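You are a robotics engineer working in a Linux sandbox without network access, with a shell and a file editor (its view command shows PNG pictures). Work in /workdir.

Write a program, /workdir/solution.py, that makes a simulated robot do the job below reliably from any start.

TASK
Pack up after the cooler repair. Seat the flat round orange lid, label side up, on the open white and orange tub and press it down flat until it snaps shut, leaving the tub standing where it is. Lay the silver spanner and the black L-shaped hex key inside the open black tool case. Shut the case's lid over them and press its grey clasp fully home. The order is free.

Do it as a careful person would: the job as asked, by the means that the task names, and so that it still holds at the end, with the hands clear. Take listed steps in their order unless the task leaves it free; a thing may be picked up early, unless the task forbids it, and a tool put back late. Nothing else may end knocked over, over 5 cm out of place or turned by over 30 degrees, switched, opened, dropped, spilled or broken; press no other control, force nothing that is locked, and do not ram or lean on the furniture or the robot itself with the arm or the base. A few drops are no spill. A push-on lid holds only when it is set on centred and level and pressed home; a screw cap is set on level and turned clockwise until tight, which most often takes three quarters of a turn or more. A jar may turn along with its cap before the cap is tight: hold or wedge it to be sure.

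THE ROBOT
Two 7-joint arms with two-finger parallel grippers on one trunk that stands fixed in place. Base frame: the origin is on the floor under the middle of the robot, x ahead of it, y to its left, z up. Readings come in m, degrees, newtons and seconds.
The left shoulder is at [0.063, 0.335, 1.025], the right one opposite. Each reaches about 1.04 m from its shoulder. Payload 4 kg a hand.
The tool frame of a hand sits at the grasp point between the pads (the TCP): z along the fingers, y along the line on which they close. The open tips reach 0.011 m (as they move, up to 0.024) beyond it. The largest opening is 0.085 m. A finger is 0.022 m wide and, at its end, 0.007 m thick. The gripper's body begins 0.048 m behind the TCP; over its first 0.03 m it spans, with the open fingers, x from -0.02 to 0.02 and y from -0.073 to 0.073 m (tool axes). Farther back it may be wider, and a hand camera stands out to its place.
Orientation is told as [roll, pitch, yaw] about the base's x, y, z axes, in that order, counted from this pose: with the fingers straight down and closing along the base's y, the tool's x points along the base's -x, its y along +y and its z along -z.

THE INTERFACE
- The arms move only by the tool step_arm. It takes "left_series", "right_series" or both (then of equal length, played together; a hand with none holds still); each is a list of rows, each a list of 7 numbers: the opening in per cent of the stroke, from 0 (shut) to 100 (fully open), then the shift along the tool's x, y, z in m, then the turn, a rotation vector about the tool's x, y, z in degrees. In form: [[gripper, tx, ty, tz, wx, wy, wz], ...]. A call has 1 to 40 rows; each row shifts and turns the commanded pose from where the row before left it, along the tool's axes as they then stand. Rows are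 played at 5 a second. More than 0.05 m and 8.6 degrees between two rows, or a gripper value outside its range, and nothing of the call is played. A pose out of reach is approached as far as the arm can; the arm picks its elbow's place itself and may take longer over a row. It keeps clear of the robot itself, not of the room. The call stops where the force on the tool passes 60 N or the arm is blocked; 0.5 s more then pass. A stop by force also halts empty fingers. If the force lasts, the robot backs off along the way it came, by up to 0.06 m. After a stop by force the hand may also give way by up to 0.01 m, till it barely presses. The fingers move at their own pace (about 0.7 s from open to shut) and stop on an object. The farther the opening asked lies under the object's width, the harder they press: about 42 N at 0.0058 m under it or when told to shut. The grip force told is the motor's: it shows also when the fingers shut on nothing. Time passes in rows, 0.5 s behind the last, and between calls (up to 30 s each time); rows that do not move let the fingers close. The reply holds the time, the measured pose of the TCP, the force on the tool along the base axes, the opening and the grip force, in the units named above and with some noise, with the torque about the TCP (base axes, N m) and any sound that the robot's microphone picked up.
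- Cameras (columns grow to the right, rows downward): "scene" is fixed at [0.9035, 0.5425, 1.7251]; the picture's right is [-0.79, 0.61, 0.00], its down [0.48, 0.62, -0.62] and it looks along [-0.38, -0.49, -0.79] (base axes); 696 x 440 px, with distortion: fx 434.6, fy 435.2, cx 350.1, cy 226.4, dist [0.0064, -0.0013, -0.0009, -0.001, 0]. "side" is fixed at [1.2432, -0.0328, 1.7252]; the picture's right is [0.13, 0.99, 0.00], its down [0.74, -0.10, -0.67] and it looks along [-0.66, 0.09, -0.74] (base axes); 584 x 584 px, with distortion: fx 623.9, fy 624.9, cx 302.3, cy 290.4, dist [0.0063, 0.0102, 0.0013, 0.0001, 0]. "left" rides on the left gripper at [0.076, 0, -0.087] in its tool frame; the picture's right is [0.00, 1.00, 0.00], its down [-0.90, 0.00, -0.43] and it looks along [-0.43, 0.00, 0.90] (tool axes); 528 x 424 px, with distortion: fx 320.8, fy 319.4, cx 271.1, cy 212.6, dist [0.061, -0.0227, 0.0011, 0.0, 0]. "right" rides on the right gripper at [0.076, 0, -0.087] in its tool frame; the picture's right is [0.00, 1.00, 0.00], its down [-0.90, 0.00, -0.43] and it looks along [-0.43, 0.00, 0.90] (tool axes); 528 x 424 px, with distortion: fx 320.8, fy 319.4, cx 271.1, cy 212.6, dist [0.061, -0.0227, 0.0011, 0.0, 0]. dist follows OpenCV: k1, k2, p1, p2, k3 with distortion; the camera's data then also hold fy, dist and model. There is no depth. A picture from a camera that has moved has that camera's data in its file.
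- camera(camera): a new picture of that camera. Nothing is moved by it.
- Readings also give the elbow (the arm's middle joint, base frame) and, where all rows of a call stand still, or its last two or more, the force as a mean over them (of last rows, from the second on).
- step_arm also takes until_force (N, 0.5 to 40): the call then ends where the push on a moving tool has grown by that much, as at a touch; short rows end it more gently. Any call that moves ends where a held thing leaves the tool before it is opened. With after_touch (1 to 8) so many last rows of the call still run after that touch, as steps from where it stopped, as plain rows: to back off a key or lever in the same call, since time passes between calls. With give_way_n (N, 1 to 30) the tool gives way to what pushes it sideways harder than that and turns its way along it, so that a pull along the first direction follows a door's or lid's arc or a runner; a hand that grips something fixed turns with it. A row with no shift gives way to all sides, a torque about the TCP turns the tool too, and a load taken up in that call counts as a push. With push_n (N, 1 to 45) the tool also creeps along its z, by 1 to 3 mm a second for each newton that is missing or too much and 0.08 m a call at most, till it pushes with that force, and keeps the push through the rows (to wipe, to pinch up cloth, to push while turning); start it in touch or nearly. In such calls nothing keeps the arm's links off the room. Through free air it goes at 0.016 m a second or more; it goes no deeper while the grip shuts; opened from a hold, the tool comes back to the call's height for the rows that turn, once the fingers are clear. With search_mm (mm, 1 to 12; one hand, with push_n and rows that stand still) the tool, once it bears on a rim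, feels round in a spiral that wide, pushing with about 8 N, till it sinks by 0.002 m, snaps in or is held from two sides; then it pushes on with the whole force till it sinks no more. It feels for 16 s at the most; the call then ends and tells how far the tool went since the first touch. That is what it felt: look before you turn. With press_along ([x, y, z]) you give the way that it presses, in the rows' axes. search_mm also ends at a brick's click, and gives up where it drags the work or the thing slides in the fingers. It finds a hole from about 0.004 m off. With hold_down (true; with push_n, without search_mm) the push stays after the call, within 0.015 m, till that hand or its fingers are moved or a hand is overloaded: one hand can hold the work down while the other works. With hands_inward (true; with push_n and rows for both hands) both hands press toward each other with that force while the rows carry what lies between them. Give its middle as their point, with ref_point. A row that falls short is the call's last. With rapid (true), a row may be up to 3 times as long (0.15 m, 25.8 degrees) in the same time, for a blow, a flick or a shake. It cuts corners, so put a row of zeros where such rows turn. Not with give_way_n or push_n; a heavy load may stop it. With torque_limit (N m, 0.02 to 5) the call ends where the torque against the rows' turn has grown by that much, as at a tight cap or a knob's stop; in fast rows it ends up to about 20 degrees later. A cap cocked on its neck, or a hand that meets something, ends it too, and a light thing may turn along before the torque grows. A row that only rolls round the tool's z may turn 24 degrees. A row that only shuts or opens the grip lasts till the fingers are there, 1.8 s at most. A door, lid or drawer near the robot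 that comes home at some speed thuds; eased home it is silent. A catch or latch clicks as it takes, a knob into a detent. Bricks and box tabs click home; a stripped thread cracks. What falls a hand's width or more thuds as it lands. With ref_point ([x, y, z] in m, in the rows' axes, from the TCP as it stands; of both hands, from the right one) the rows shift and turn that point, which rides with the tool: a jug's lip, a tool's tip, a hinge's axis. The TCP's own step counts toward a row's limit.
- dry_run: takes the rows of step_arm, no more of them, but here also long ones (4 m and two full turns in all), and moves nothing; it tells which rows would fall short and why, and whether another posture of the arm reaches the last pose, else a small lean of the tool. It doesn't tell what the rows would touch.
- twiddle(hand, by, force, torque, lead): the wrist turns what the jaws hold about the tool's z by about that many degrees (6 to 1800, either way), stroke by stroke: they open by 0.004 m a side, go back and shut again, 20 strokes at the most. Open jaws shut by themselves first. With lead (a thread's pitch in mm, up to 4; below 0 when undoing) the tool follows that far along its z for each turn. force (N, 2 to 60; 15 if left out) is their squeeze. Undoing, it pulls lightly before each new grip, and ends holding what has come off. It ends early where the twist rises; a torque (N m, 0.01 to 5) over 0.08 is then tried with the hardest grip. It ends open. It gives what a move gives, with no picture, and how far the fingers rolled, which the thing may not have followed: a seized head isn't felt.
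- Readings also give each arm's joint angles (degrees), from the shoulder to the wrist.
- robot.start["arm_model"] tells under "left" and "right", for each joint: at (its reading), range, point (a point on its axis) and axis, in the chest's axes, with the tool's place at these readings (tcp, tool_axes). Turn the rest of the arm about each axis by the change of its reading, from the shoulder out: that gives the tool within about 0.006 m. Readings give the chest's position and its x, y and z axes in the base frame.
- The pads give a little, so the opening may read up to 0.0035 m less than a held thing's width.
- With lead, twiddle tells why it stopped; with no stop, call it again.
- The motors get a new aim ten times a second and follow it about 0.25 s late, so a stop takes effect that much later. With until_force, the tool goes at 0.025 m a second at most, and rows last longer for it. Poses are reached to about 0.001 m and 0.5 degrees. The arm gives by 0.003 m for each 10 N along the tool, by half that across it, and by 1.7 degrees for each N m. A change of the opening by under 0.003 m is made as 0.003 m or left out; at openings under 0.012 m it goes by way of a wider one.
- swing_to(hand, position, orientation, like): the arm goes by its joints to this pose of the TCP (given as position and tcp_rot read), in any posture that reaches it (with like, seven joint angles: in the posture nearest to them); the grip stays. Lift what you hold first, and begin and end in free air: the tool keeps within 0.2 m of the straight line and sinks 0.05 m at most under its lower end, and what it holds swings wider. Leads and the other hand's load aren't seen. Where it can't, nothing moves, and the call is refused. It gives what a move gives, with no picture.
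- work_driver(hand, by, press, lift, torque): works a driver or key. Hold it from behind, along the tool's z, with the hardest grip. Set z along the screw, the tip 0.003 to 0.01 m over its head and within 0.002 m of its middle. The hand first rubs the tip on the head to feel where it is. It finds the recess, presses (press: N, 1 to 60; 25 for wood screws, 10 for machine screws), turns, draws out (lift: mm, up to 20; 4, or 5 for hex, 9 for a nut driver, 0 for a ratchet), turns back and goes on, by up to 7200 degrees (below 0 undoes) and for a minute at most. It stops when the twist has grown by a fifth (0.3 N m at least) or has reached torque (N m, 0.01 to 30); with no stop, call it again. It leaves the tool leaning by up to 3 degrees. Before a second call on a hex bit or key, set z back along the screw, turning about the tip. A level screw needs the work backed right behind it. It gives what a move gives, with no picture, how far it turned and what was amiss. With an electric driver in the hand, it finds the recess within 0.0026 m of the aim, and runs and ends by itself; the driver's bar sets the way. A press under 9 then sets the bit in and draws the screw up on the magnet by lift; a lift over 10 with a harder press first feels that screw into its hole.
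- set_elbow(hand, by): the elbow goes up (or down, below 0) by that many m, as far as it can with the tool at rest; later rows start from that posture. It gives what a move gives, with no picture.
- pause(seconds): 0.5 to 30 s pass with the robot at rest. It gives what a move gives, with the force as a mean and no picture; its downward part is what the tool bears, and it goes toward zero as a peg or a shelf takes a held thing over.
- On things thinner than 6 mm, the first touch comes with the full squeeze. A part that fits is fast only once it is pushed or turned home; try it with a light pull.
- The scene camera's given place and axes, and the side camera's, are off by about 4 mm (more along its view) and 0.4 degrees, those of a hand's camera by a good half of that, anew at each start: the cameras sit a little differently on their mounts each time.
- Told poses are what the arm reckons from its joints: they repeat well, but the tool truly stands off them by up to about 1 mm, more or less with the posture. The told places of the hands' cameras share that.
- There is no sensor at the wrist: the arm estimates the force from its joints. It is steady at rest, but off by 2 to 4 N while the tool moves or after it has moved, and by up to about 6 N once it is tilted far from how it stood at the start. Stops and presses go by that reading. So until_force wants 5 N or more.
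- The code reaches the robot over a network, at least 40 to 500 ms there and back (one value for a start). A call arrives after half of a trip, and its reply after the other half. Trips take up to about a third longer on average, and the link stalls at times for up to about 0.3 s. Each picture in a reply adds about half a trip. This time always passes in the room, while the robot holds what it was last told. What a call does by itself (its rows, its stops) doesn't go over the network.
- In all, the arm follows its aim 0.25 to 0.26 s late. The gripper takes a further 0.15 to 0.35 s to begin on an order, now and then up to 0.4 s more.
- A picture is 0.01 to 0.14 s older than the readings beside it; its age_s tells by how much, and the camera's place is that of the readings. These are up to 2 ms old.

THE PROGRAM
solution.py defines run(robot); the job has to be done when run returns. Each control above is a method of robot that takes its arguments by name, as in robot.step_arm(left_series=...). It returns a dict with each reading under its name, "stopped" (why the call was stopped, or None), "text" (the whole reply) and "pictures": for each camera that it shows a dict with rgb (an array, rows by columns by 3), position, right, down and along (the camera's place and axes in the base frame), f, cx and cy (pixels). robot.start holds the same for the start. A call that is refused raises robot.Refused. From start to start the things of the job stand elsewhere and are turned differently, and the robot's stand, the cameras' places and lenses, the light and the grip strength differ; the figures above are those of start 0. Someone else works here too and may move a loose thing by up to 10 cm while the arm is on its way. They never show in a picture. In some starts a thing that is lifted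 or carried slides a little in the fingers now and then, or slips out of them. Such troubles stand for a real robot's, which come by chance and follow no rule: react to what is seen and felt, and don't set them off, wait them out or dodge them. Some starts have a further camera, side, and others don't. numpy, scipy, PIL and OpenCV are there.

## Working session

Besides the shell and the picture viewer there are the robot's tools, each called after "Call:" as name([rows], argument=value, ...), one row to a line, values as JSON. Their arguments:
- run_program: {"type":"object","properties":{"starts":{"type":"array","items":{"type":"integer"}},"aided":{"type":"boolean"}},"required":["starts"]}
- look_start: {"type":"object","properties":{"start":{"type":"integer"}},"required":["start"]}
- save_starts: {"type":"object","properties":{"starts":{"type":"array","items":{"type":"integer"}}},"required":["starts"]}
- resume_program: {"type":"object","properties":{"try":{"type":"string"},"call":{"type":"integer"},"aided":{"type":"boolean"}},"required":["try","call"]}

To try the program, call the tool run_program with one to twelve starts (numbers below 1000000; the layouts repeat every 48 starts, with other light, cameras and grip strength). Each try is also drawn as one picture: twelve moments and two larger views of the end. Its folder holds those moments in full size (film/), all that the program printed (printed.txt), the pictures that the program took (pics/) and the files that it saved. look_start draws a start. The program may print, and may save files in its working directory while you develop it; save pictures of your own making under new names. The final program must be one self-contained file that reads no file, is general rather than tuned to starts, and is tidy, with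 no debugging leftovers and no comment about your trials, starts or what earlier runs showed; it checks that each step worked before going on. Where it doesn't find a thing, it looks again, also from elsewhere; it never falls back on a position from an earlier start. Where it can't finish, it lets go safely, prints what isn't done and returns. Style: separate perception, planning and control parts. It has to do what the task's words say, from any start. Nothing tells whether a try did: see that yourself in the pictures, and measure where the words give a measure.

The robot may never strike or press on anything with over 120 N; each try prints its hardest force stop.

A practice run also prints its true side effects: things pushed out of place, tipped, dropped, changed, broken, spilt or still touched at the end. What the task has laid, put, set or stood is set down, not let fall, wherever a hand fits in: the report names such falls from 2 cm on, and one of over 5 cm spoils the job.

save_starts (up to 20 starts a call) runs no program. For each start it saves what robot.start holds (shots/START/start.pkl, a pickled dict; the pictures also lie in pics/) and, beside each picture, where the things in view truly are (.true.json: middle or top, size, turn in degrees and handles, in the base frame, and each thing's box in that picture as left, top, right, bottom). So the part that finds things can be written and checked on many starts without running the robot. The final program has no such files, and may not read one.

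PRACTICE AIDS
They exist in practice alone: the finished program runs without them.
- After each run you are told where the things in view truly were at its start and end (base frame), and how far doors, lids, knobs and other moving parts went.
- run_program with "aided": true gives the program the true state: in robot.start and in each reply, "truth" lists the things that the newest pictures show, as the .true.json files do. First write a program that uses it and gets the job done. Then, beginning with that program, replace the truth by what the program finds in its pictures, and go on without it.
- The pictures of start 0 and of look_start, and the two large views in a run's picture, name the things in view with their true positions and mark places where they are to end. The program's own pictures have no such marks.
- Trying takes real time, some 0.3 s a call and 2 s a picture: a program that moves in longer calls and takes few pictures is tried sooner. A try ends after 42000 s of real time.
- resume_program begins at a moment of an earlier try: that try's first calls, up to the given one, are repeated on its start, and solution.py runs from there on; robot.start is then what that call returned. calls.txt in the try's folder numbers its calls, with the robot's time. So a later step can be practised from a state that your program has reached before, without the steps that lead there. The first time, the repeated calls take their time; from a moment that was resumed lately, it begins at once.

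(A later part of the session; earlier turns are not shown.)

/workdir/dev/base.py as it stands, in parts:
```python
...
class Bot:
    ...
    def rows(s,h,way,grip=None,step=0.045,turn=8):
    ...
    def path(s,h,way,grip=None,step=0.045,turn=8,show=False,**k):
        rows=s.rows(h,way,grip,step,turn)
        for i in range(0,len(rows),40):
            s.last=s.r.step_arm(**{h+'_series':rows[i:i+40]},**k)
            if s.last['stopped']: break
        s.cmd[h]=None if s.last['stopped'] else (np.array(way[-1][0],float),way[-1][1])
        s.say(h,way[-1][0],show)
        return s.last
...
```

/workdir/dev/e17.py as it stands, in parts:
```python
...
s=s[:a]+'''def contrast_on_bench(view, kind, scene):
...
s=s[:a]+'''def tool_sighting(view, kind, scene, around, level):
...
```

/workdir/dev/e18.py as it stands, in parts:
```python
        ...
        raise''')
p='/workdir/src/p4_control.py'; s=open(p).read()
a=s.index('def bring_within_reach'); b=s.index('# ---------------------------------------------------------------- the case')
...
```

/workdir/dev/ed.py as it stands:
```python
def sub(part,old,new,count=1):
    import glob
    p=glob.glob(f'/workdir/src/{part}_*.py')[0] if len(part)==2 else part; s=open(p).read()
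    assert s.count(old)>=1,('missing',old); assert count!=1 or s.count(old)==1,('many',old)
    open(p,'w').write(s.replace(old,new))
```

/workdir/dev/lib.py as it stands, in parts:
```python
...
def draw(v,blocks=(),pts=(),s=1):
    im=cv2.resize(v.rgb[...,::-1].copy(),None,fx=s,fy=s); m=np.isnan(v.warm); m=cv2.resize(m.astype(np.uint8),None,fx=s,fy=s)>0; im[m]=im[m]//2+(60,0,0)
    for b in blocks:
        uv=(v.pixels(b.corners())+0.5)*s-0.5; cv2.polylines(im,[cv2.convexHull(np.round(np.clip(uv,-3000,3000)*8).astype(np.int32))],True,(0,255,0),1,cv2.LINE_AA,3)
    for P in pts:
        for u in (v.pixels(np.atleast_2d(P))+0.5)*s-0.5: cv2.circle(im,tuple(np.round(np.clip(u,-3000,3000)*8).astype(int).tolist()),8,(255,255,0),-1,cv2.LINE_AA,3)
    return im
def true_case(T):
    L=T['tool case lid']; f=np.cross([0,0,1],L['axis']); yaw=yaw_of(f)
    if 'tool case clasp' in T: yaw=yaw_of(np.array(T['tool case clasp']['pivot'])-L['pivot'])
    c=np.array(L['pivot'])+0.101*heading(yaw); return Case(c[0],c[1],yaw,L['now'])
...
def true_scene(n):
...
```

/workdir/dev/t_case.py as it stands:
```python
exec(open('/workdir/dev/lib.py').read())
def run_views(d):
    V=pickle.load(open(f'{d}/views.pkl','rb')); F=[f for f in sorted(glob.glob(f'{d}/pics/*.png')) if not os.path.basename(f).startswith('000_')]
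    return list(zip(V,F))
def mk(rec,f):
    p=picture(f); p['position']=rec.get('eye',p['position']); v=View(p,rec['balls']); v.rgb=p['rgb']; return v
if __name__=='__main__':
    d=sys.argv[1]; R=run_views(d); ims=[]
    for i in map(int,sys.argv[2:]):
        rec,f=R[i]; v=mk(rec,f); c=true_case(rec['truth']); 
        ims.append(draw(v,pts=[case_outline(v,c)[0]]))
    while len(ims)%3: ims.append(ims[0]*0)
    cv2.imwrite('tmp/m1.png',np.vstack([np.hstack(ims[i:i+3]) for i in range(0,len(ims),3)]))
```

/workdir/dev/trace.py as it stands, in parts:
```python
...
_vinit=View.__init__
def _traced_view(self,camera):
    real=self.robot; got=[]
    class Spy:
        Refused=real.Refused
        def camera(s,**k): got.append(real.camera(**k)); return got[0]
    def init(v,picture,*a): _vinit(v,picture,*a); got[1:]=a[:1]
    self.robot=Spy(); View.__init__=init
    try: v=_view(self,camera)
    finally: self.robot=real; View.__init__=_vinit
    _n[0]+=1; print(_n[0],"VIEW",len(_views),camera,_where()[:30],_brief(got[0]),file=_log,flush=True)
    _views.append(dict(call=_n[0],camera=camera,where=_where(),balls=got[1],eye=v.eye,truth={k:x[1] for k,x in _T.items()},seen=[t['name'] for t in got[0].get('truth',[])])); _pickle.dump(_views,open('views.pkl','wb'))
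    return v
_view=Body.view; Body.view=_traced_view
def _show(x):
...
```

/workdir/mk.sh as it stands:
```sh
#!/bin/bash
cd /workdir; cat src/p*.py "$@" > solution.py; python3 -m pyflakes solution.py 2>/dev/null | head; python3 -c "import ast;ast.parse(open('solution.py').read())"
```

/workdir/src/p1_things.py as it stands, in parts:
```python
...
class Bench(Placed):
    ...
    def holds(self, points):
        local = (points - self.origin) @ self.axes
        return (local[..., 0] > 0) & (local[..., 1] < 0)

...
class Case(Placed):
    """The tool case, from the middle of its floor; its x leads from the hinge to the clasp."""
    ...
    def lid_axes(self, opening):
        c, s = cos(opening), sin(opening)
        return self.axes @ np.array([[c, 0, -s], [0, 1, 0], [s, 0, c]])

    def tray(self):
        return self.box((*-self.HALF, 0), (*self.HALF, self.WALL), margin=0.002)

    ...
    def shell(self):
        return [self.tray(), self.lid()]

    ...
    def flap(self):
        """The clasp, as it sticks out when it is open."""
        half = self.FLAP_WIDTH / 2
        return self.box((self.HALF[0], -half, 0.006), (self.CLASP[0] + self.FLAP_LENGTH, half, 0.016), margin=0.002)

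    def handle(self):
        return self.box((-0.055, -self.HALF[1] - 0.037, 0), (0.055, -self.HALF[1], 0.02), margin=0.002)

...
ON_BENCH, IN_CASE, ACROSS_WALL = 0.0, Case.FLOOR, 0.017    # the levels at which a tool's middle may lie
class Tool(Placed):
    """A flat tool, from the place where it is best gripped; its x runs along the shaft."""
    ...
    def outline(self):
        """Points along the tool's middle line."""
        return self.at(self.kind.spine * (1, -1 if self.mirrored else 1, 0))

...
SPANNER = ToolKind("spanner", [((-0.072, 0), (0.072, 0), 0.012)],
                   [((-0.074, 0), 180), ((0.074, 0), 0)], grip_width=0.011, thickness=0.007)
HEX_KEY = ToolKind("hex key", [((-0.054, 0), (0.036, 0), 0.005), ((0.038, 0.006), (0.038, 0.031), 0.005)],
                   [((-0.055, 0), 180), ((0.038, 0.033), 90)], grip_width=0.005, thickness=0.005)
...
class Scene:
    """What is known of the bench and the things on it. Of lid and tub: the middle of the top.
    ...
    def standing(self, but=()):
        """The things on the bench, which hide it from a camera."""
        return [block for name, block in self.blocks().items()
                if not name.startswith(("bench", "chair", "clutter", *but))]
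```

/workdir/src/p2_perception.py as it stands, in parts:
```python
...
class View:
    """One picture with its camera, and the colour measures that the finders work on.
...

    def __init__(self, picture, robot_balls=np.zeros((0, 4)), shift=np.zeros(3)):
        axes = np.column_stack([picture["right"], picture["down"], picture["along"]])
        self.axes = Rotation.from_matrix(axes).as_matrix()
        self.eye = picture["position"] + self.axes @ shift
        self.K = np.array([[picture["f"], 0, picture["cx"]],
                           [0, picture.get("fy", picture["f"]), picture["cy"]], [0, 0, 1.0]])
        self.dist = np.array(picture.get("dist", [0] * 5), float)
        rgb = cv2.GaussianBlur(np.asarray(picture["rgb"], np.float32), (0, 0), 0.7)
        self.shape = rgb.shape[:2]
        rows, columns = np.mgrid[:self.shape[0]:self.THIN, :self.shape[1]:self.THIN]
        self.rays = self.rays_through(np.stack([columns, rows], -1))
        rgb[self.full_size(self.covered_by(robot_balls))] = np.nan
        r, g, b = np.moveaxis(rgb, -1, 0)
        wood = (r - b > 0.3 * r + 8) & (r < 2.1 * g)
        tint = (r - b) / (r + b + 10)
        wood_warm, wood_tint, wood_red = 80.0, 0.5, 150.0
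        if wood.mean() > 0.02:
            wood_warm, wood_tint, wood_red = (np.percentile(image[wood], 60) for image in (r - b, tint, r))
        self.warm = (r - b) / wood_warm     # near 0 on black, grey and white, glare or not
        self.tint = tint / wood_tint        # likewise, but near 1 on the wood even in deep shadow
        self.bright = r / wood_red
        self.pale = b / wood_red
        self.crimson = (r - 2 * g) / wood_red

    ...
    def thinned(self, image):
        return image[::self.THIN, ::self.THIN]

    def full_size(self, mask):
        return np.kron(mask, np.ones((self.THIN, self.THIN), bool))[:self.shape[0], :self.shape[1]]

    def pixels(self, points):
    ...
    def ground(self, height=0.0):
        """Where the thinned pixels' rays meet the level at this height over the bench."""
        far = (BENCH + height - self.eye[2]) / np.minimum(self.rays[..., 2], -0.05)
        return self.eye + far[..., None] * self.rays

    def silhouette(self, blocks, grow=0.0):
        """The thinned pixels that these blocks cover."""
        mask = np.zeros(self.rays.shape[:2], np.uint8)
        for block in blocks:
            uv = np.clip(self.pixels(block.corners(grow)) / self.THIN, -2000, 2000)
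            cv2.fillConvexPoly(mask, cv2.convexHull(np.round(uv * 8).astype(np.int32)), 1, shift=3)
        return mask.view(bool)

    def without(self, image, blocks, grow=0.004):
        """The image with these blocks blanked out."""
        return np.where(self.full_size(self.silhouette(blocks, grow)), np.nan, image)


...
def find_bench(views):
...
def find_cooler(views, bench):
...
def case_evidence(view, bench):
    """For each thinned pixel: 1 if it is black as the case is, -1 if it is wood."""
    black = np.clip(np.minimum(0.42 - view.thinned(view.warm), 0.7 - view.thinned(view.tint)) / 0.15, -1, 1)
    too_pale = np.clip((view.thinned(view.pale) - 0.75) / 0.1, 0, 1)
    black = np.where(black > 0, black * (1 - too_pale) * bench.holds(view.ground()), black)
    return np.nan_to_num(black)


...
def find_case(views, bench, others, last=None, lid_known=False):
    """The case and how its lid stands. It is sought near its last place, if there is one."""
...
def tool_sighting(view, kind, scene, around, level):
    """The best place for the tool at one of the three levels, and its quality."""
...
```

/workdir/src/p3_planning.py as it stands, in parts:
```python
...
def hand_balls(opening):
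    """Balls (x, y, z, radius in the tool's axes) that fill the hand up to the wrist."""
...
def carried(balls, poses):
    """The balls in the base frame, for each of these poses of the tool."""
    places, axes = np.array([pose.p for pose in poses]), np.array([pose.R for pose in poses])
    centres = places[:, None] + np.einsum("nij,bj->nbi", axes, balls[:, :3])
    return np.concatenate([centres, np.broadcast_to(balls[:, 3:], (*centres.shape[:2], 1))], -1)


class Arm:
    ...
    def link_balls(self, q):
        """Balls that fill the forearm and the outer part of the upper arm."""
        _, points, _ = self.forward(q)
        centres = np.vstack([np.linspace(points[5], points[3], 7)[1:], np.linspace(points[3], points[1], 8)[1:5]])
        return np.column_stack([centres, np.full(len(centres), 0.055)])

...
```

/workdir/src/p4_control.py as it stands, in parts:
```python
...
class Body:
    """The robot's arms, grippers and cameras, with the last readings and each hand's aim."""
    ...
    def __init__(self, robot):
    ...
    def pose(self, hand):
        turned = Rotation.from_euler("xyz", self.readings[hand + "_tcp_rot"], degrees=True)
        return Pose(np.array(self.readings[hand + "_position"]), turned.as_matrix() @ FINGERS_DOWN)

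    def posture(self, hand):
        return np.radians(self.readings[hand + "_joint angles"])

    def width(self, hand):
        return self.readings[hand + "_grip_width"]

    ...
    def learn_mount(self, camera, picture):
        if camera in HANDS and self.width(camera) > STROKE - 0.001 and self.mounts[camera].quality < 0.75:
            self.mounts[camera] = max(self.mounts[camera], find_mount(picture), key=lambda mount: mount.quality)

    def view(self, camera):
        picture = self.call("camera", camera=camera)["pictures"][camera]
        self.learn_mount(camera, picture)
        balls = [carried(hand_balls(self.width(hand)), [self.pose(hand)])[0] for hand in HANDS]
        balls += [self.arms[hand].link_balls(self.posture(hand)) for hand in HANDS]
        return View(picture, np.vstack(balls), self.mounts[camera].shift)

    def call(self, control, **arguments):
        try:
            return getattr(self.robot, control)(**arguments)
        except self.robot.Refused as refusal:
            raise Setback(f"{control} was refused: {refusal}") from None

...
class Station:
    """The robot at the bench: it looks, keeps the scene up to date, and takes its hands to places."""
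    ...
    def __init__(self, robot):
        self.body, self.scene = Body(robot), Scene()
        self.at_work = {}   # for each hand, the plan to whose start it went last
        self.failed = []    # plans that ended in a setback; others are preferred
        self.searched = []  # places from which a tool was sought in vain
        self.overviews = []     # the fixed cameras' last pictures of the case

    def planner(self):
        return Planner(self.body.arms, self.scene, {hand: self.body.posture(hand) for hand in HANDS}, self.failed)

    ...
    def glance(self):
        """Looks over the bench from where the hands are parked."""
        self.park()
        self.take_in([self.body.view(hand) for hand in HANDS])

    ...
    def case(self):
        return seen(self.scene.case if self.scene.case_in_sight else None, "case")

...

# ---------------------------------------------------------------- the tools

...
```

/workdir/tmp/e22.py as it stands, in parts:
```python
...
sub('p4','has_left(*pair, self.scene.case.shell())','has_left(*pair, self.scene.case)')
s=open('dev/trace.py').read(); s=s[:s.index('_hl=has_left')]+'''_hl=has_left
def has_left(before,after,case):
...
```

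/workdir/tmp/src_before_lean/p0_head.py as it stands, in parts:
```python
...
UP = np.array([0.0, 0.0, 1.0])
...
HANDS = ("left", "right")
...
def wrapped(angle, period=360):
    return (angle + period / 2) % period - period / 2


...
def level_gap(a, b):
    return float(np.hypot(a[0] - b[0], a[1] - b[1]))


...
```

View /workdir/tmp/m1.png

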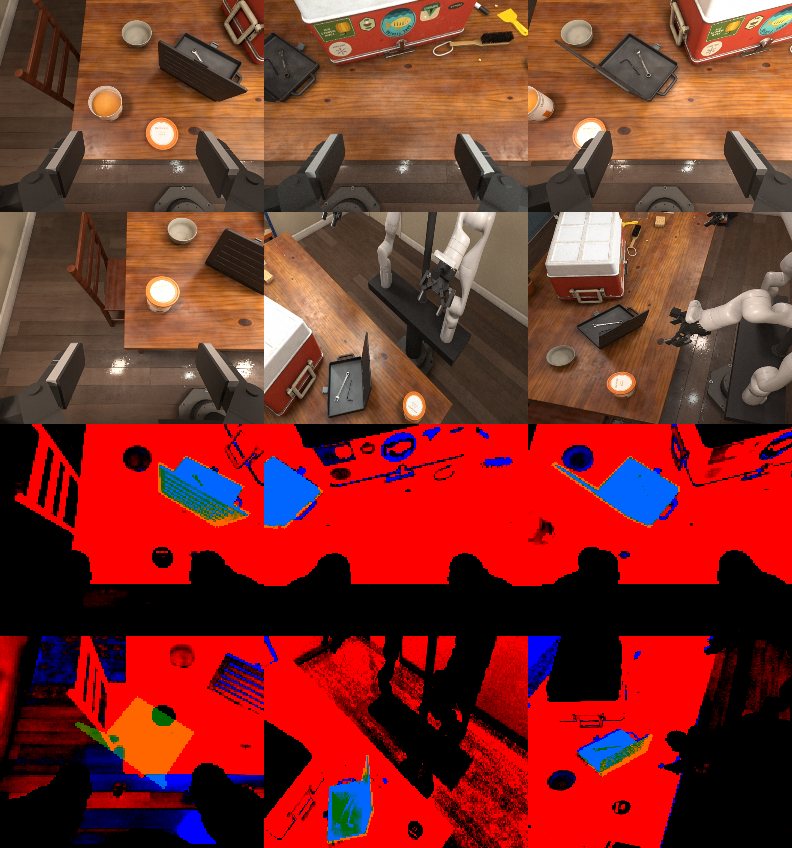

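```bash
cd /workdir && cat > tmp/d1.py <<'EOF'
exec(open('/workdir/dev/t_case.py').read().split("if __name__")[0])
def pc(x): x=x[np.isfinite(x)]; return np.percentile(x,[10,50,90]).round(2).tolist() if len(x) else None
for run in ['040_start15','036_start4','040_start20','040_start17','036_start11','040_start14','040_start16','036_start6','035_start3']:
    R=run_views('runs/'+run); n=int(run.split('start')[1]); st,sc=true_scene(n)
    for i,(rec,f) in enumerate(R[:28]):
        if not rec['where'].startswith(('glance','survey')) or i not in(0,1,2,25,26): continue
        v=mk(rec,f); c=true_case(rec['truth']); ax=c.lid_axes(c.opening)
        if (v.eye-c.lid().centre)@ax[:,2]<0.15 or c.opening<80: continue
        lid=v.silhouette([c.lid()],-0.004)&~v.silhouette([c.tray()]); ring=v.silhouette(c.shell(),0.05)&~v.silhouette([*c.shell(),c.handle(),c.flap()],0.006)&sc.bench.holds(v.ground())
        ring&=v.thinned(v.warm)<0.42
        print(run,i,round(c.opening),'lid',lid.sum(),*[pc(v.thinned(im)[lid]) for im in(v.warm,v.tint,v.bright)],'| shade',ring.sum(),*[pc(v.thinned(im)[ring]) for im in(v.warm,v.tint,v.bright)])
EOF
python3 tmp/d1.py; ls runs/040_start15/pics | wc -l
```

```text
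040_start15 0 92 lid 283 [0.17, 0.2, 0.23] [0.45, 0.59, 0.68] [0.28, 0.29, 0.34] | shade 127 [0.27, 0.38, 0.42] [0.29, 0.44, 1.29] [0.27, 0.7, 1.11]
040_start15 25 105 lid 171 [0.19, 0.26, 0.34] [0.3, 0.7, 0.85] [0.29, 0.34, 0.49] | shade 106 [0.32, 0.4, 0.42] [0.27, 0.37, 1.01] [0.32, 0.82, 1.19]
036_start11 1 92 lid 100 [0.13, 0.14, 0.17] [0.32, 0.35, 0.43] [0.27, 0.28, 0.28] | shade 0 None None None
040_start14 0 92 lid 157 [0.15, 0.16, 0.18] [0.42, 0.46, 0.49] [0.25, 0.26, 0.28] | shade 130 [0.27, 0.35, 0.41] [0.25, 0.35, 1.05] [0.31, 0.71, 0.99]
040_start14 25 105 lid 99 [0.17, 0.22, 0.24] [0.43, 0.59, 0.69] [0.27, 0.28, 0.3] | shade 124 [0.26, 0.36, 0.41] [0.25, 0.36, 1.04] [0.3, 0.65, 0.96]
040_start16 0 92 lid 259 [0.14, 0.19, 0.22] [0.31, 0.48, 0.55] [0.3, 0.32, 0.35] | shade 136 [0.26, 0.36, 0.41] [0.3, 0.47, 1.14] [0.27, 0.6, 0.95]
036_start6 1 92 lid 370 [0.04, 0.06, 0.09] [0.09, 0.2, 0.3] [0.15, 0.22, 0.33] | shade 311 [-0.12, -0.03, 0.36] [-0.05, -0.01, 0.58] [0.44, 1.33, 1.41]
036_start6 26 92 lid 369 [0.04, 0.07, 0.09] [0.1, 0.2, 0.32] [0.14, 0.21, 0.31] | shade 312 [-0.12, -0.03, 0.37] [-0.05, -0.01, 0.59] [0.44, 1.33, 1.44]
035_start3 1 92 lid 272 [0.1, 0.12, 0.15] [0.22, 0.3, 0.36] [0.28, 0.29, 0.31] | shade 4 [0.28, 0.38, 0.41] [0.17, 0.55, 0.89] [0.4, 0.77, 1.2]
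668
```

```bash
cd /workdir && sed -i "s|F=\[f for f in sorted(glob.glob(f'{d}/pics/\*.png'))|F=[f for f in sorted(glob.glob(f'{d}/pics/*.png'),key=lambda f:int(os.path.basename(f).split('_')[0]))|" dev/t_case.py && cat > dev/t_case2.py <<'EOF'
exec(open('/workdir/dev/t_case.py').read().split("if __name__")[0])
def groups(R):
    i=0
    while i<len(R):
        w=R[i][0]['where']
        if w.startswith('check_case'): yield 'close',[i]; i+=1
        elif w.startswith('glance'): yield 'glance',[i,i+1]; i+=2
        elif w.startswith('survey'):
            j=i
            while j<len(R) and R[j][0]['where'].startswith('survey') and (j<i+3 or R[j][0]['camera']!='left' or R[j-1][0]['camera'] not in('side','scene')): j+=1
            yield 'survey',list(range(i,j)); i=j
        else: i+=1
def share(views,bench,others,case):
    b=np.concatenate([np.where(v.silhouette(others),np.minimum(e:=case_evidence(v,bench),0),e)[v.silhouette(case.shell())] for v in views]); return b.sum(),b.sum()/max(np.abs(b).sum(),1)
rng=np.random.default_rng(0); rows=[]
for d in sys.argv[1:]:
    R=run_views(d); V=[mk(*r) for r in R[:3]]; sc=Scene(); sc.bench=find_bench(V); sc.cooler=find_cooler(V,sc.bench); others=sc.standing(); prev=None
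    for kind,idx in list(groups(R))[:22]:
        V=[mk(*R[i]) for i in idx]; t=true_case(R[idx[-1]][0]['truth']); key=(kind,round(t.opening),*(t.origin*50).round())
        if key==prev and kind!='close': continue
        prev=key; t.opening=0 if t.opening<3 else t.opening
        last=None if idx[0]==0 else Case(*t.origin[:2]+rng.normal(0,0.003,2),t.yaw+rng.normal(),t.opening)
        c=find_case(V,sc.bench,others,last,kind=='close'); s=share(V,sc.bench,others,t)
        e=(level_gap(c.origin,t.origin)*1000,abs(wrapped(c.yaw-t.yaw)),abs(c.opening-t.opening)) if c else (99,99,99)
        rows.append((kind,*e,*s))
        if e[0]>(5 if kind=='close' else 9) or e[1]>3 or e[2]>(14 if c and c.opening_in_doubt else 7) or s[1]<(0.68 if kind=='close' else 0.83): print(d[5:],kind,idx[0],'open',round(t.opening),'err',np.round(e,1).tolist(),'sum',int(s[0]),'share',round(s[1],2))
for k in('survey','glance','close'):
    a=np.array([r[1:] for r in rows if r[0]==k]); ok=a[:,0]<99; print(k,len(a),'missed',(~ok).sum(),'mean',a[ok,:3].mean(0).round(2),'min share',a[:,4].min().round(2))
EOF
A="runs/035_start3 runs/036_start4 runs/036_start6 runs/036_start9 runs/036_start11 runs/036_start12 runs/036_start13 runs/030_start5 runs/030_start7"; B="runs/040_start14 runs/040_start15 runs/040_start16 runs/040_start17 runs/040_start18 runs/040_start20 runs/040_start21 runs/030_start10 runs/040_start6"; echo "A='$A'; B='$B'" > tmp/sets.sh; ./mk.sh; export OMP_NUM_THREADS=1; python3 dev/t_case2.py $A > tmp/a.txt & python3 dev/t_case2.py $B > tmp/b.txt; wait; cat tmp/a.txt tmp/b.txt
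```

```text
036_start4 close 27 open 105 err [9.4, 0.2, 0.0] sum 2751 share 0.85
036_start6 close 37 open 0 err [99, 99, 99] sum 1855 share 0.52
036_start6 close 40 open 0 err [5.1, 0.2, 0.0] sum 5844 share 0.9
036_start6 close 44 open 0 err [27.2, 5.4, 0.0] sum 1679 share 0.47
036_start6 close 47 open 0 err [5.1, 0.0, 0.0] sum 5939 share 0.92
036_start6 close 48 open 0 err [5.2, 0.0, 0.0] sum 5927 share 0.91
036_start9 close 45 open 105 err [8.8, 0.5, 0.0] sum 3322 share 0.84
036_start12 close 49 open 105 err [5.0, 2.8, 0.0] sum 3047 share 0.86
036_start13 close 27 open 92 err [4.8, 3.3, 0.0] sum 2571 share 0.9
survey 10 missed 0 mean [1.78 0.55 2.08] min share 0.84
glance 35 missed 0 mean [3.5  0.73 0.45] min share 0.83
close 37 missed 1 mean [3.5  0.89 0.  ] min share 0.47
040_start14 close 30 open 0 err [9.8, 0.0, 0.0] sum 9599 share 0.96
040_start14 close 37 open 0 err [7.8, 0.1, 0.0] sum 9613 share 0.96
040_start15 survey 0 open 92 err [0.6, 1.2, 1.2] sum 3324 share 0.81
040_start15 glance 13 open 92 err [99, 99, 99] sum 2036 share 0.79
040_start15 glance 25 open 105 err [99, 99, 99] sum 1712 share 0.7
040_start15 survey 27 open 105 err [99, 99, 99] sum 8006 share 0.7
040_start15 glance 99 open 105 err [99, 99, 99] sum 1718 share 0.7
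040_start15 survey 101 open 105 err [99, 99, 99] sum 8049 share 0.7
040_start15 glance 173 open 105 err [99, 99, 99] sum 1698 share 0.7
040_start16 close 37 open 0 err [6.3, 2.0, 0.0] sum 9695 share 0.95
040_start18 close 75 open 97 err [4.1, 0.4, 0.0] sum 870 share 0.6
040_start18 close 81 open 97 err [3.1, 0.6, 0.0] sum 1186 share 0.6
040_start20 glance 13 open 105 err [0.7, 1.1, 15.0] sum 2786 share 0.95
040_start20 close 27 open 105 err [6.4, 2.0, 0.0] sum 3177 share 0.91
040_start21 close 35 open 0 err [40.9, 46.0, 0.0] sum -392 share -0.21
040_start6 glance 33 open 0 err [6.1, 0.3, 0.0] sum 2726 share 0.83
040_start6 close 45 open 0 err [15.8, 1.2, 0.0] sum 4220 share 0.91
survey 12 missed 2 mean [2.7  0.72 1.34] min share 0.7
glance 47 missed 4 mean [4.29 0.69 1.49] min share 0.7
close 42 missed 0 mean [3.9  1.87 0.  ] min share -0.21
```

```bash
cd /workdir && cat > dev/t_ev.py <<'EOF'
exec(open('/workdir/dev/t_case.py').read().split("if __name__")[0])
top,bot=[],[]
for a in sys.argv[1:]:
    d,i=a.split(':'); rec,f=run_views('runs/'+d)[int(i)]; v=mk(rec,f); st,sc=true_scene(int(d.split('start')[1])); t=true_case(rec['truth'])
    e=case_evidence(v,sc.bench); im=np.dstack([np.clip(e,0,1),v.silhouette(t.shell())*0.4,np.clip(-e,0,1)])
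    top.append(cv2.resize(cv2.imread(f),(264,212),interpolation=cv2.INTER_AREA)); bot.append(cv2.resize((im*255).astype(np.uint8),(264,212),interpolation=0))
cv2.imwrite('tmp/m1.png',np.vstack([np.hstack(top),np.hstack(bot)]))
EOF
python3 dev/t_ev.py 036_start6:37 040_start18:75 040_start18:81 040_start21:35 040_start14:30 040_start6:45
```

```text
(no output)
```

View /workdir/tmp/m1.png

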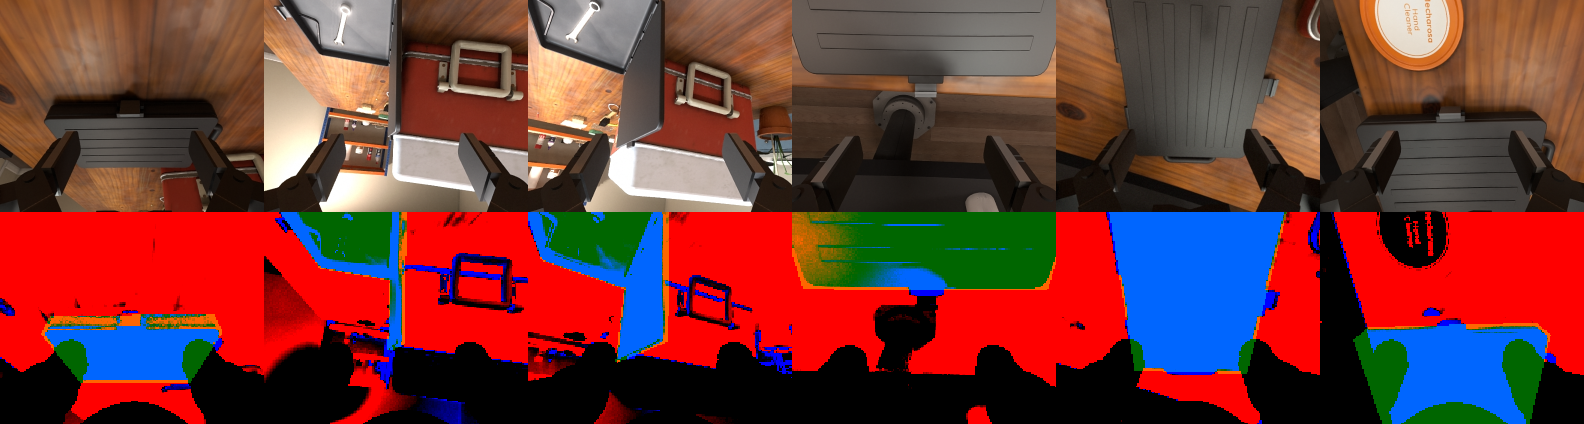

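```bash
cd /workdir && cp -r src tmp/src_before_wood && cat > tmp/e23.py <<'EOF'
import sys,re; sys.path.insert(0,'dev')
from ed import sub
sub('p2','def __init__(self, picture, robot_balls=np.zeros((0, 4)), shift=np.zeros(3)):','def __init__(self, picture, robot_balls=np.zeros((0, 4)), shift=np.zeros(3), scene=None):')
sub('p2','''        wood = (r - b > 0.3 * r + 8) & (r < 2.1 * g)
''','''        wood = (r - b > 0.3 * r + 8) & (r < 2.1 * g)
        if scene and scene.bench:   # the floor and the cooler are brownish too
            bare = wood & self.full_size(self.bare_bench(scene))
            wood = bare if bare.mean() > 0.01 else wood
''')
sub('p2','if wood.mean() > 0.02:','if wood.mean() > 0.01:')
sub('p2','''    def without(self, image''','''    def bare_bench(self, scene):
        """The thinned pixels that show the bench near the robot, and nothing that is known to stand on it."""
        ground = self.ground()
        return scene.bench.holds(ground) & (np.abs(ground[..., :2]).max(-1) < 1.2) & ~self.silhouette(scene.standing())

    def without(self, image''')
sub('p2','0.7 - view.thinned(view.tint)) / 0.15','0.88 - view.thinned(view.tint)) / 0.15')
sub('p4','''    def view(self, camera):
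        picture = self.call("camera", camera=camera)["pictures"][camera]
        self.learn_mount(camera, picture)
        balls = [carried(hand_balls(self.width(hand)), [self.pose(hand)])[0] for hand in HANDS]
        balls += [self.arms[hand].link_balls(self.posture(hand)) for hand in HANDS]
        return View(picture, np.vstack(balls), self.mounts[camera].shift)
''','''    def picture(self, camera):
        picture = self.call("camera", camera=camera)["pictures"][camera]
        self.learn_mount(camera, picture)
        return picture

    def balls(self):
        """Balls that fill both hands and arms as they stand."""
        hands = [carried(hand_balls(self.width(hand)), [self.pose(hand)])[0] for hand in HANDS]
        return np.vstack(hands + [self.arms[hand].link_balls(self.posture(hand)) for hand in HANDS])
''')
sub('p4','''    def planner(self):''','''    def view(self, camera):
        picture = self.body.picture(camera)
        return View(picture, self.body.balls(), self.body.mounts[camera].shift, self.scene)

    def planner(self):''')
s=open('src/p4_control.py').read(); a,b=s.split('# ---------------------------------------------------------------- the tools')
a=a.replace('self.body.view(','self.view(').replace('body.view(','self.view('); b=b.replace('body.view(','station.view(')
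open('src/p4_control.py','w').write(a+'# ---------------------------------------------------------------- the tools'+b)
sub('dev/trace.py','''def _traced_view(self,camera):
    real=self.robot; got=[]''','''def _traced_view(station,camera):
    self=station.body; real=self.robot; got=[]''')
sub('dev/trace.py','v=_view(self,camera)','v=_view(station,camera)')
sub('dev/trace.py','_view=Body.view; Body.view=_traced_view','_view=Station.view; Station.view=_traced_view')
sub('dev/t_case.py','def mk(rec,f):','def mk(rec,f,sc=None):'); sub('dev/t_case.py',"View(p,rec['balls'])","View(p,rec['balls'],np.zeros(3),sc)")
sub('dev/t_case2.py',"V=[mk(*R[i]) for i in idx]; t=true_case(R[idx[-1]][0]['truth']);","t=sc.case=true_case(R[idx[-1]][0]['truth']); V=[mk(*R[i],sc if idx[0] else None) for i in idx];")
EOF
python3 tmp/e23.py; grep -n "body, scene = self.body, self.scene" -A14 src/p4*.py | head -20; ./mk.sh; . tmp/sets.sh; export OMP_NUM_THREADS=1; python3 dev/t_case2.py $A > tmp/a.txt & python3 dev/t_case2.py $B > tmp/b.txt; wait; cat tmp/a.txt tmp/b.txt
```

```text
239:        body, scene = self.body, self.scene
240-        self.park()
241-        views = [self.view(hand) for hand in HANDS]
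242-        for hand, x, y in self.VIEWPOINTS[0] + self.VIEWPOINTS[1] * thorough:
243-            self.park(other_hand(hand))
244-            plan = self.planner().best([Option(0, hand, [survey_pose(y, x)], STROKE)])
245-            if plan:
246-                views.append(self.view(self.go(plan).hand))
247-        self.park()
248-        if thorough:
249-            views += [self.view(camera) for camera in body.fixed_cameras]
250-        scene.bench = seen(scene.bench or find_bench(views), "bench")
251-        scene.cooler = scene.cooler or find_cooler(views, scene.bench)
252-        self.take_in(views)
253-        scene.clutter = find_clutter(views, scene.bench, scene.standing())
036_start4 close 27 open 105 err [9.2, 0.5, 0.0] sum 2953 share 0.9
036_start6 close 37 open 0 err [7.0, 0.2, 0.0] sum 2789 share 0.81
036_start6 close 40 open 0 err [5.1, 0.2, 0.0] sum 6144 share 0.96
036_start6 close 44 open 0 err [14.2, 0.6, 0.0] sum 2541 share 0.78
036_start6 close 47 open 0 err [5.1, 0.0, 0.0] sum 6187 share 0.96
036_start6 close 48 open 0 err [5.2, 0.0, 0.0] sum 6207 share 0.96
036_start9 close 45 open 105 err [8.8, 0.5, 0.0] sum 3424 share 0.87
036_start12 close 49 open 105 err [5.0, 2.8, 0.0] sum 3097 share 0.88
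036_start13 close 27 open 92 err [4.8, 3.3, 0.0] sum 2574 share 0.9
survey 10 missed 0 mean [1.76 0.45 1.98] min share 0.87
glance 35 missed 0 mean [3.53 0.68 0.62] min share 0.87
close 37 missed 0 mean [3.24 0.75 0.  ] min share 0.78
040_start14 close 30 open 0 err [9.8, 0.0, 0.0] sum 9620 share 0.96
040_start14 close 37 open 0 err [7.8, 0.1, 0.0] sum 9620 share 0.96
040_start16 close 37 open 0 err [6.3, 2.0, 0.0] sum 9702 share 0.95
040_start20 glance 13 open 105 err [0.7, 1.1, 15.0] sum 2822 share 0.96
040_start20 close 27 open 105 err [6.4, 2.0, 0.0] sum 3207 share 0.92
030_start10 glance 31 open 105 err [4.8, 1.5, 15.0] sum 2772 share 0.91
030_start10 glance 40 open 105 err [4.5, 1.5, 15.0] sum 2764 share 0.91
040_start6 close 45 open 0 err [15.8, 1.2, 0.0] sum 4452 share 0.95
survey 12 missed 0 mean [2.87 0.56 1.1 ] min share 0.86
glance 47 missed 0 mean [4.08 0.79 1.89] min share 0.86
close 42 missed 0 mean [3.   0.78 0.  ] min share 0.73
```

```bash
cd /workdir && python3 - <<'EOF'
import sys; sys.path.insert(0,'dev')
from ed import sub
sub('p2','max(250, (0.6 if lid_known else 0.8) * np.abs(black).sum())','max(250, (0.6 if lid_known else 0.7) * np.abs(black).sum())')
EOF
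grep -n "SETBACK 0" -B4 -A3 runs/040_start18/trace.txt | cut -c1-260; grep "look_for\|find_stray\|SETBACK\|plan_tool" runs/040_start18/trace.txt | cut -c1-120
```

```text
62-43 78 move<pick_tool<transfer_tool r [0.5497, -0.5845, 0.9522] F [1.1, 0.9, -2.2] w 0.0061    | hex key [[0.539 -0.595 0.931] 124.0 0]
63-44 VIEW 18 scene case_has_left<track_case<carry 
64-45 VIEW 19 side case_has_left<track_case<carry 
65-46 82 move<carry_tool<transfer_tool r [0.6262, -0.1562, 0.952] F [0.1, 0.3, -0.8] w 0.0 stopped in row 14 (right hand): the held thing left the tool; the comm   | hex key [[0.585 -0.229 0.886] 84.0 0]
66:      SETBACK 0 the right hand was stopped: stopped in row 14 (right hand): the held thing left the tool; the commanded pose is now the measured one
67-47 84 grip<travel<go r [0.6264, -0.1563, 0.952] F [-0.2, 0.6, -0.8] w 0.0847   
68-48 87 move<travel<go r [0.4403, -0.379, 1.3501] F [-0.3, 0.0, 0.8] w 0.0847   
69-49 VIEW 20 left glance<carry_out 
      plan_tool_transfer right 0.59 {'lean': 22, 'side': 1, 'off_middle': 0} 4.2s
      plan_tool_transfer right 0.01 {'lean': 0, 'side': -1, 'off_middle': 0} 2.5s
      SETBACK 0 the right hand was stopped: stopped in row 14 (right hand): the held thing left the tool; the commanded 
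54 VIEW 24 right look_for<stow_tool<<lambda> 
      find_stray_tool None 1.3s
      SETBACK 1 the hex key is not seen
75 VIEW 36 left look_for<stow_tool<<lambda> 
      find_stray_tool None 1.3s
      SETBACK 2 the hex key is not seen
97 VIEW 48 left look_for<stow_tool<<lambda> 
      find_stray_tool None 1.3s
      SETBACK 3 the hex key is not seen
118 VIEW 60 right look_for<stow_tool<<lambda> 
      find_stray_tool None 1.4s
      SETBACK 4 the hex key is not seen
143 VIEW 72 right look_for<stow_tool<<lambda> 
      find_stray_tool [ 0.6382 -0.1819] -100.2 0.004 1.5s
      plan_tool_transfer None 0.0s
      SETBACK 5 the case is not seen from close by
      SETBACK 6 the case is not seen from close by
```

```bash
cd /workdir && ./mk.sh && cat > tmp/d1.py <<'EOF'
exec(open('/workdir/dev/t_case.py').read().split("if __name__")[0])
R=run_views('runs/040_start18'); st,sc=true_scene(18); ims=[]
for i in (20,21,24,36,48,60,72):
    rec,f=R[i]; sc.case=true_case(rec['truth']); v=mk(rec,f,sc); T=rec['truth']; c=np.array(T['hex key']['centre']); s=T['spanner']; sc.stowed={SPANNER:Tool(SPANNER,*s['centre'][:2],s['yaw'],level=0.004)}
    t,q=tool_sighting(v,HEX_KEY,sc,sc.case.origin,IN_CASE); print(i,((c-sc.case.origin)@sc.case.axes).round(3),T['hex key']['yaw'],round(q,2),t and ((t.origin-sc.case.origin)@sc.case.axes).round(3))
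    if i>21:
        im=draw(v,pts=[t.outline()[::4]+0.006*UP] if t else []); u=v.pixels(sc.case.origin).round().astype(int); im=cv2.copyMakeBorder(im,150,150,150,150,0)[u[1]:u[1]+300,u[0]:u[0]+300]; ims.append(im)
cv2.imwrite('tmp/m1.png',np.hstack(ims))
EOF
python3 tmp/d1.py
```

```text
20 [0.092 0.05  0.006] 84.0 0.19 [ 0.089 -0.132  0.   ]
21 [0.092 0.05  0.006] 84.0 0.5 [0.079 0.052 0.   ]
24 [0.092 0.05  0.006] 84.0 0.47 [0.077 0.045 0.   ]
36 [0.092 0.05  0.006] 84.0 0.46 [0.076 0.048 0.   ]
48 [0.092 0.05  0.006] 84.0 0.56 [0.076 0.047 0.   ]
60 [0.092 0.05  0.006] 84.0 0.42 [0.085 0.069 0.   ]
72 [0.092 0.05  0.006] 84.0 0.48 [ 0.007 -0.024  0.   ]
```

View /workdir/tmp/m1.png

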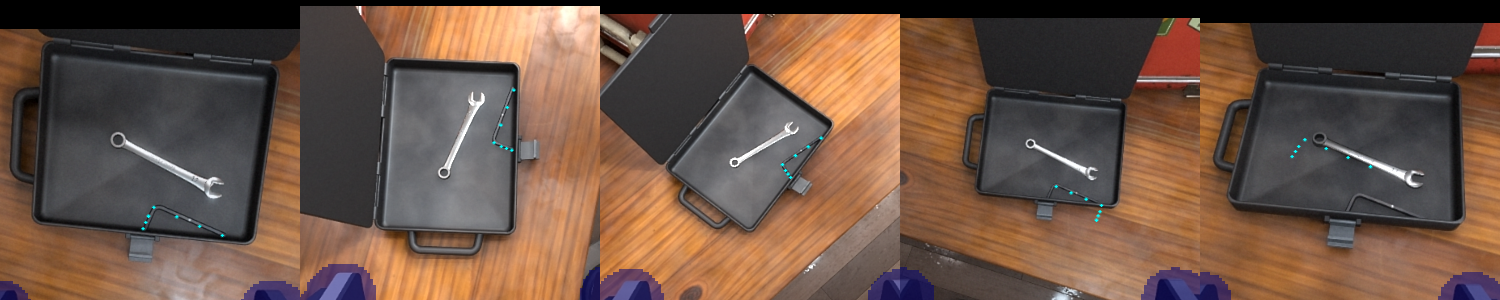

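```bash
cd /workdir && ls && wc -l src/*.py && cat tmp/d1.py
```

```text
dev
last.sh
mk.sh
mont.py
pics
runs
shots
solution.py
src
start0
summ.py
tmp
   132 src/p0_head.py
   256 src/p1_things.py
   606 src/p2_perception.py
   876 src/p3_planning.py
   766 src/p4_control.py
    47 src/p5_job.py
  2683 total
exec(open('/workdir/dev/t_case.py').read().split("if __name__")[0])
R=run_views('runs/040_start18'); st,sc=true_scene(18); ims=[]
for i in (20,21,24,36,48,60,72):
    rec,f=R[i]; sc.case=true_case(rec['truth']); v=mk(rec,f,sc); T=rec['truth']; c=np.array(T['hex key']['centre']); s=T['spanner']; sc.stowed={SPANNER:Tool(SPANNER,*s['centre'][:2],s['yaw'],level=0.004)}
    t,q=tool_sighting(v,HEX_KEY,sc,sc.case.origin,IN_CASE); print(i,((c-sc.case.origin)@sc.case.axes).round(3),T['hex key']['yaw'],round(q,2),t and ((t.origin-sc.case.origin)@sc.case.axes).round(3))
    if i>21:
        im=draw(v,pts=[t.outline()[::4]+0.006*UP] if t else []); u=v.pixels(sc.case.origin).round().astype(int); im=cv2.copyMakeBorder(im,150,150,150,150,0)[u[1]:u[1]+300,u[0]:u[0]+300]; ims.append(im)
cv2.imwrite('tmp/m1.png',np.hstack(ims))
```

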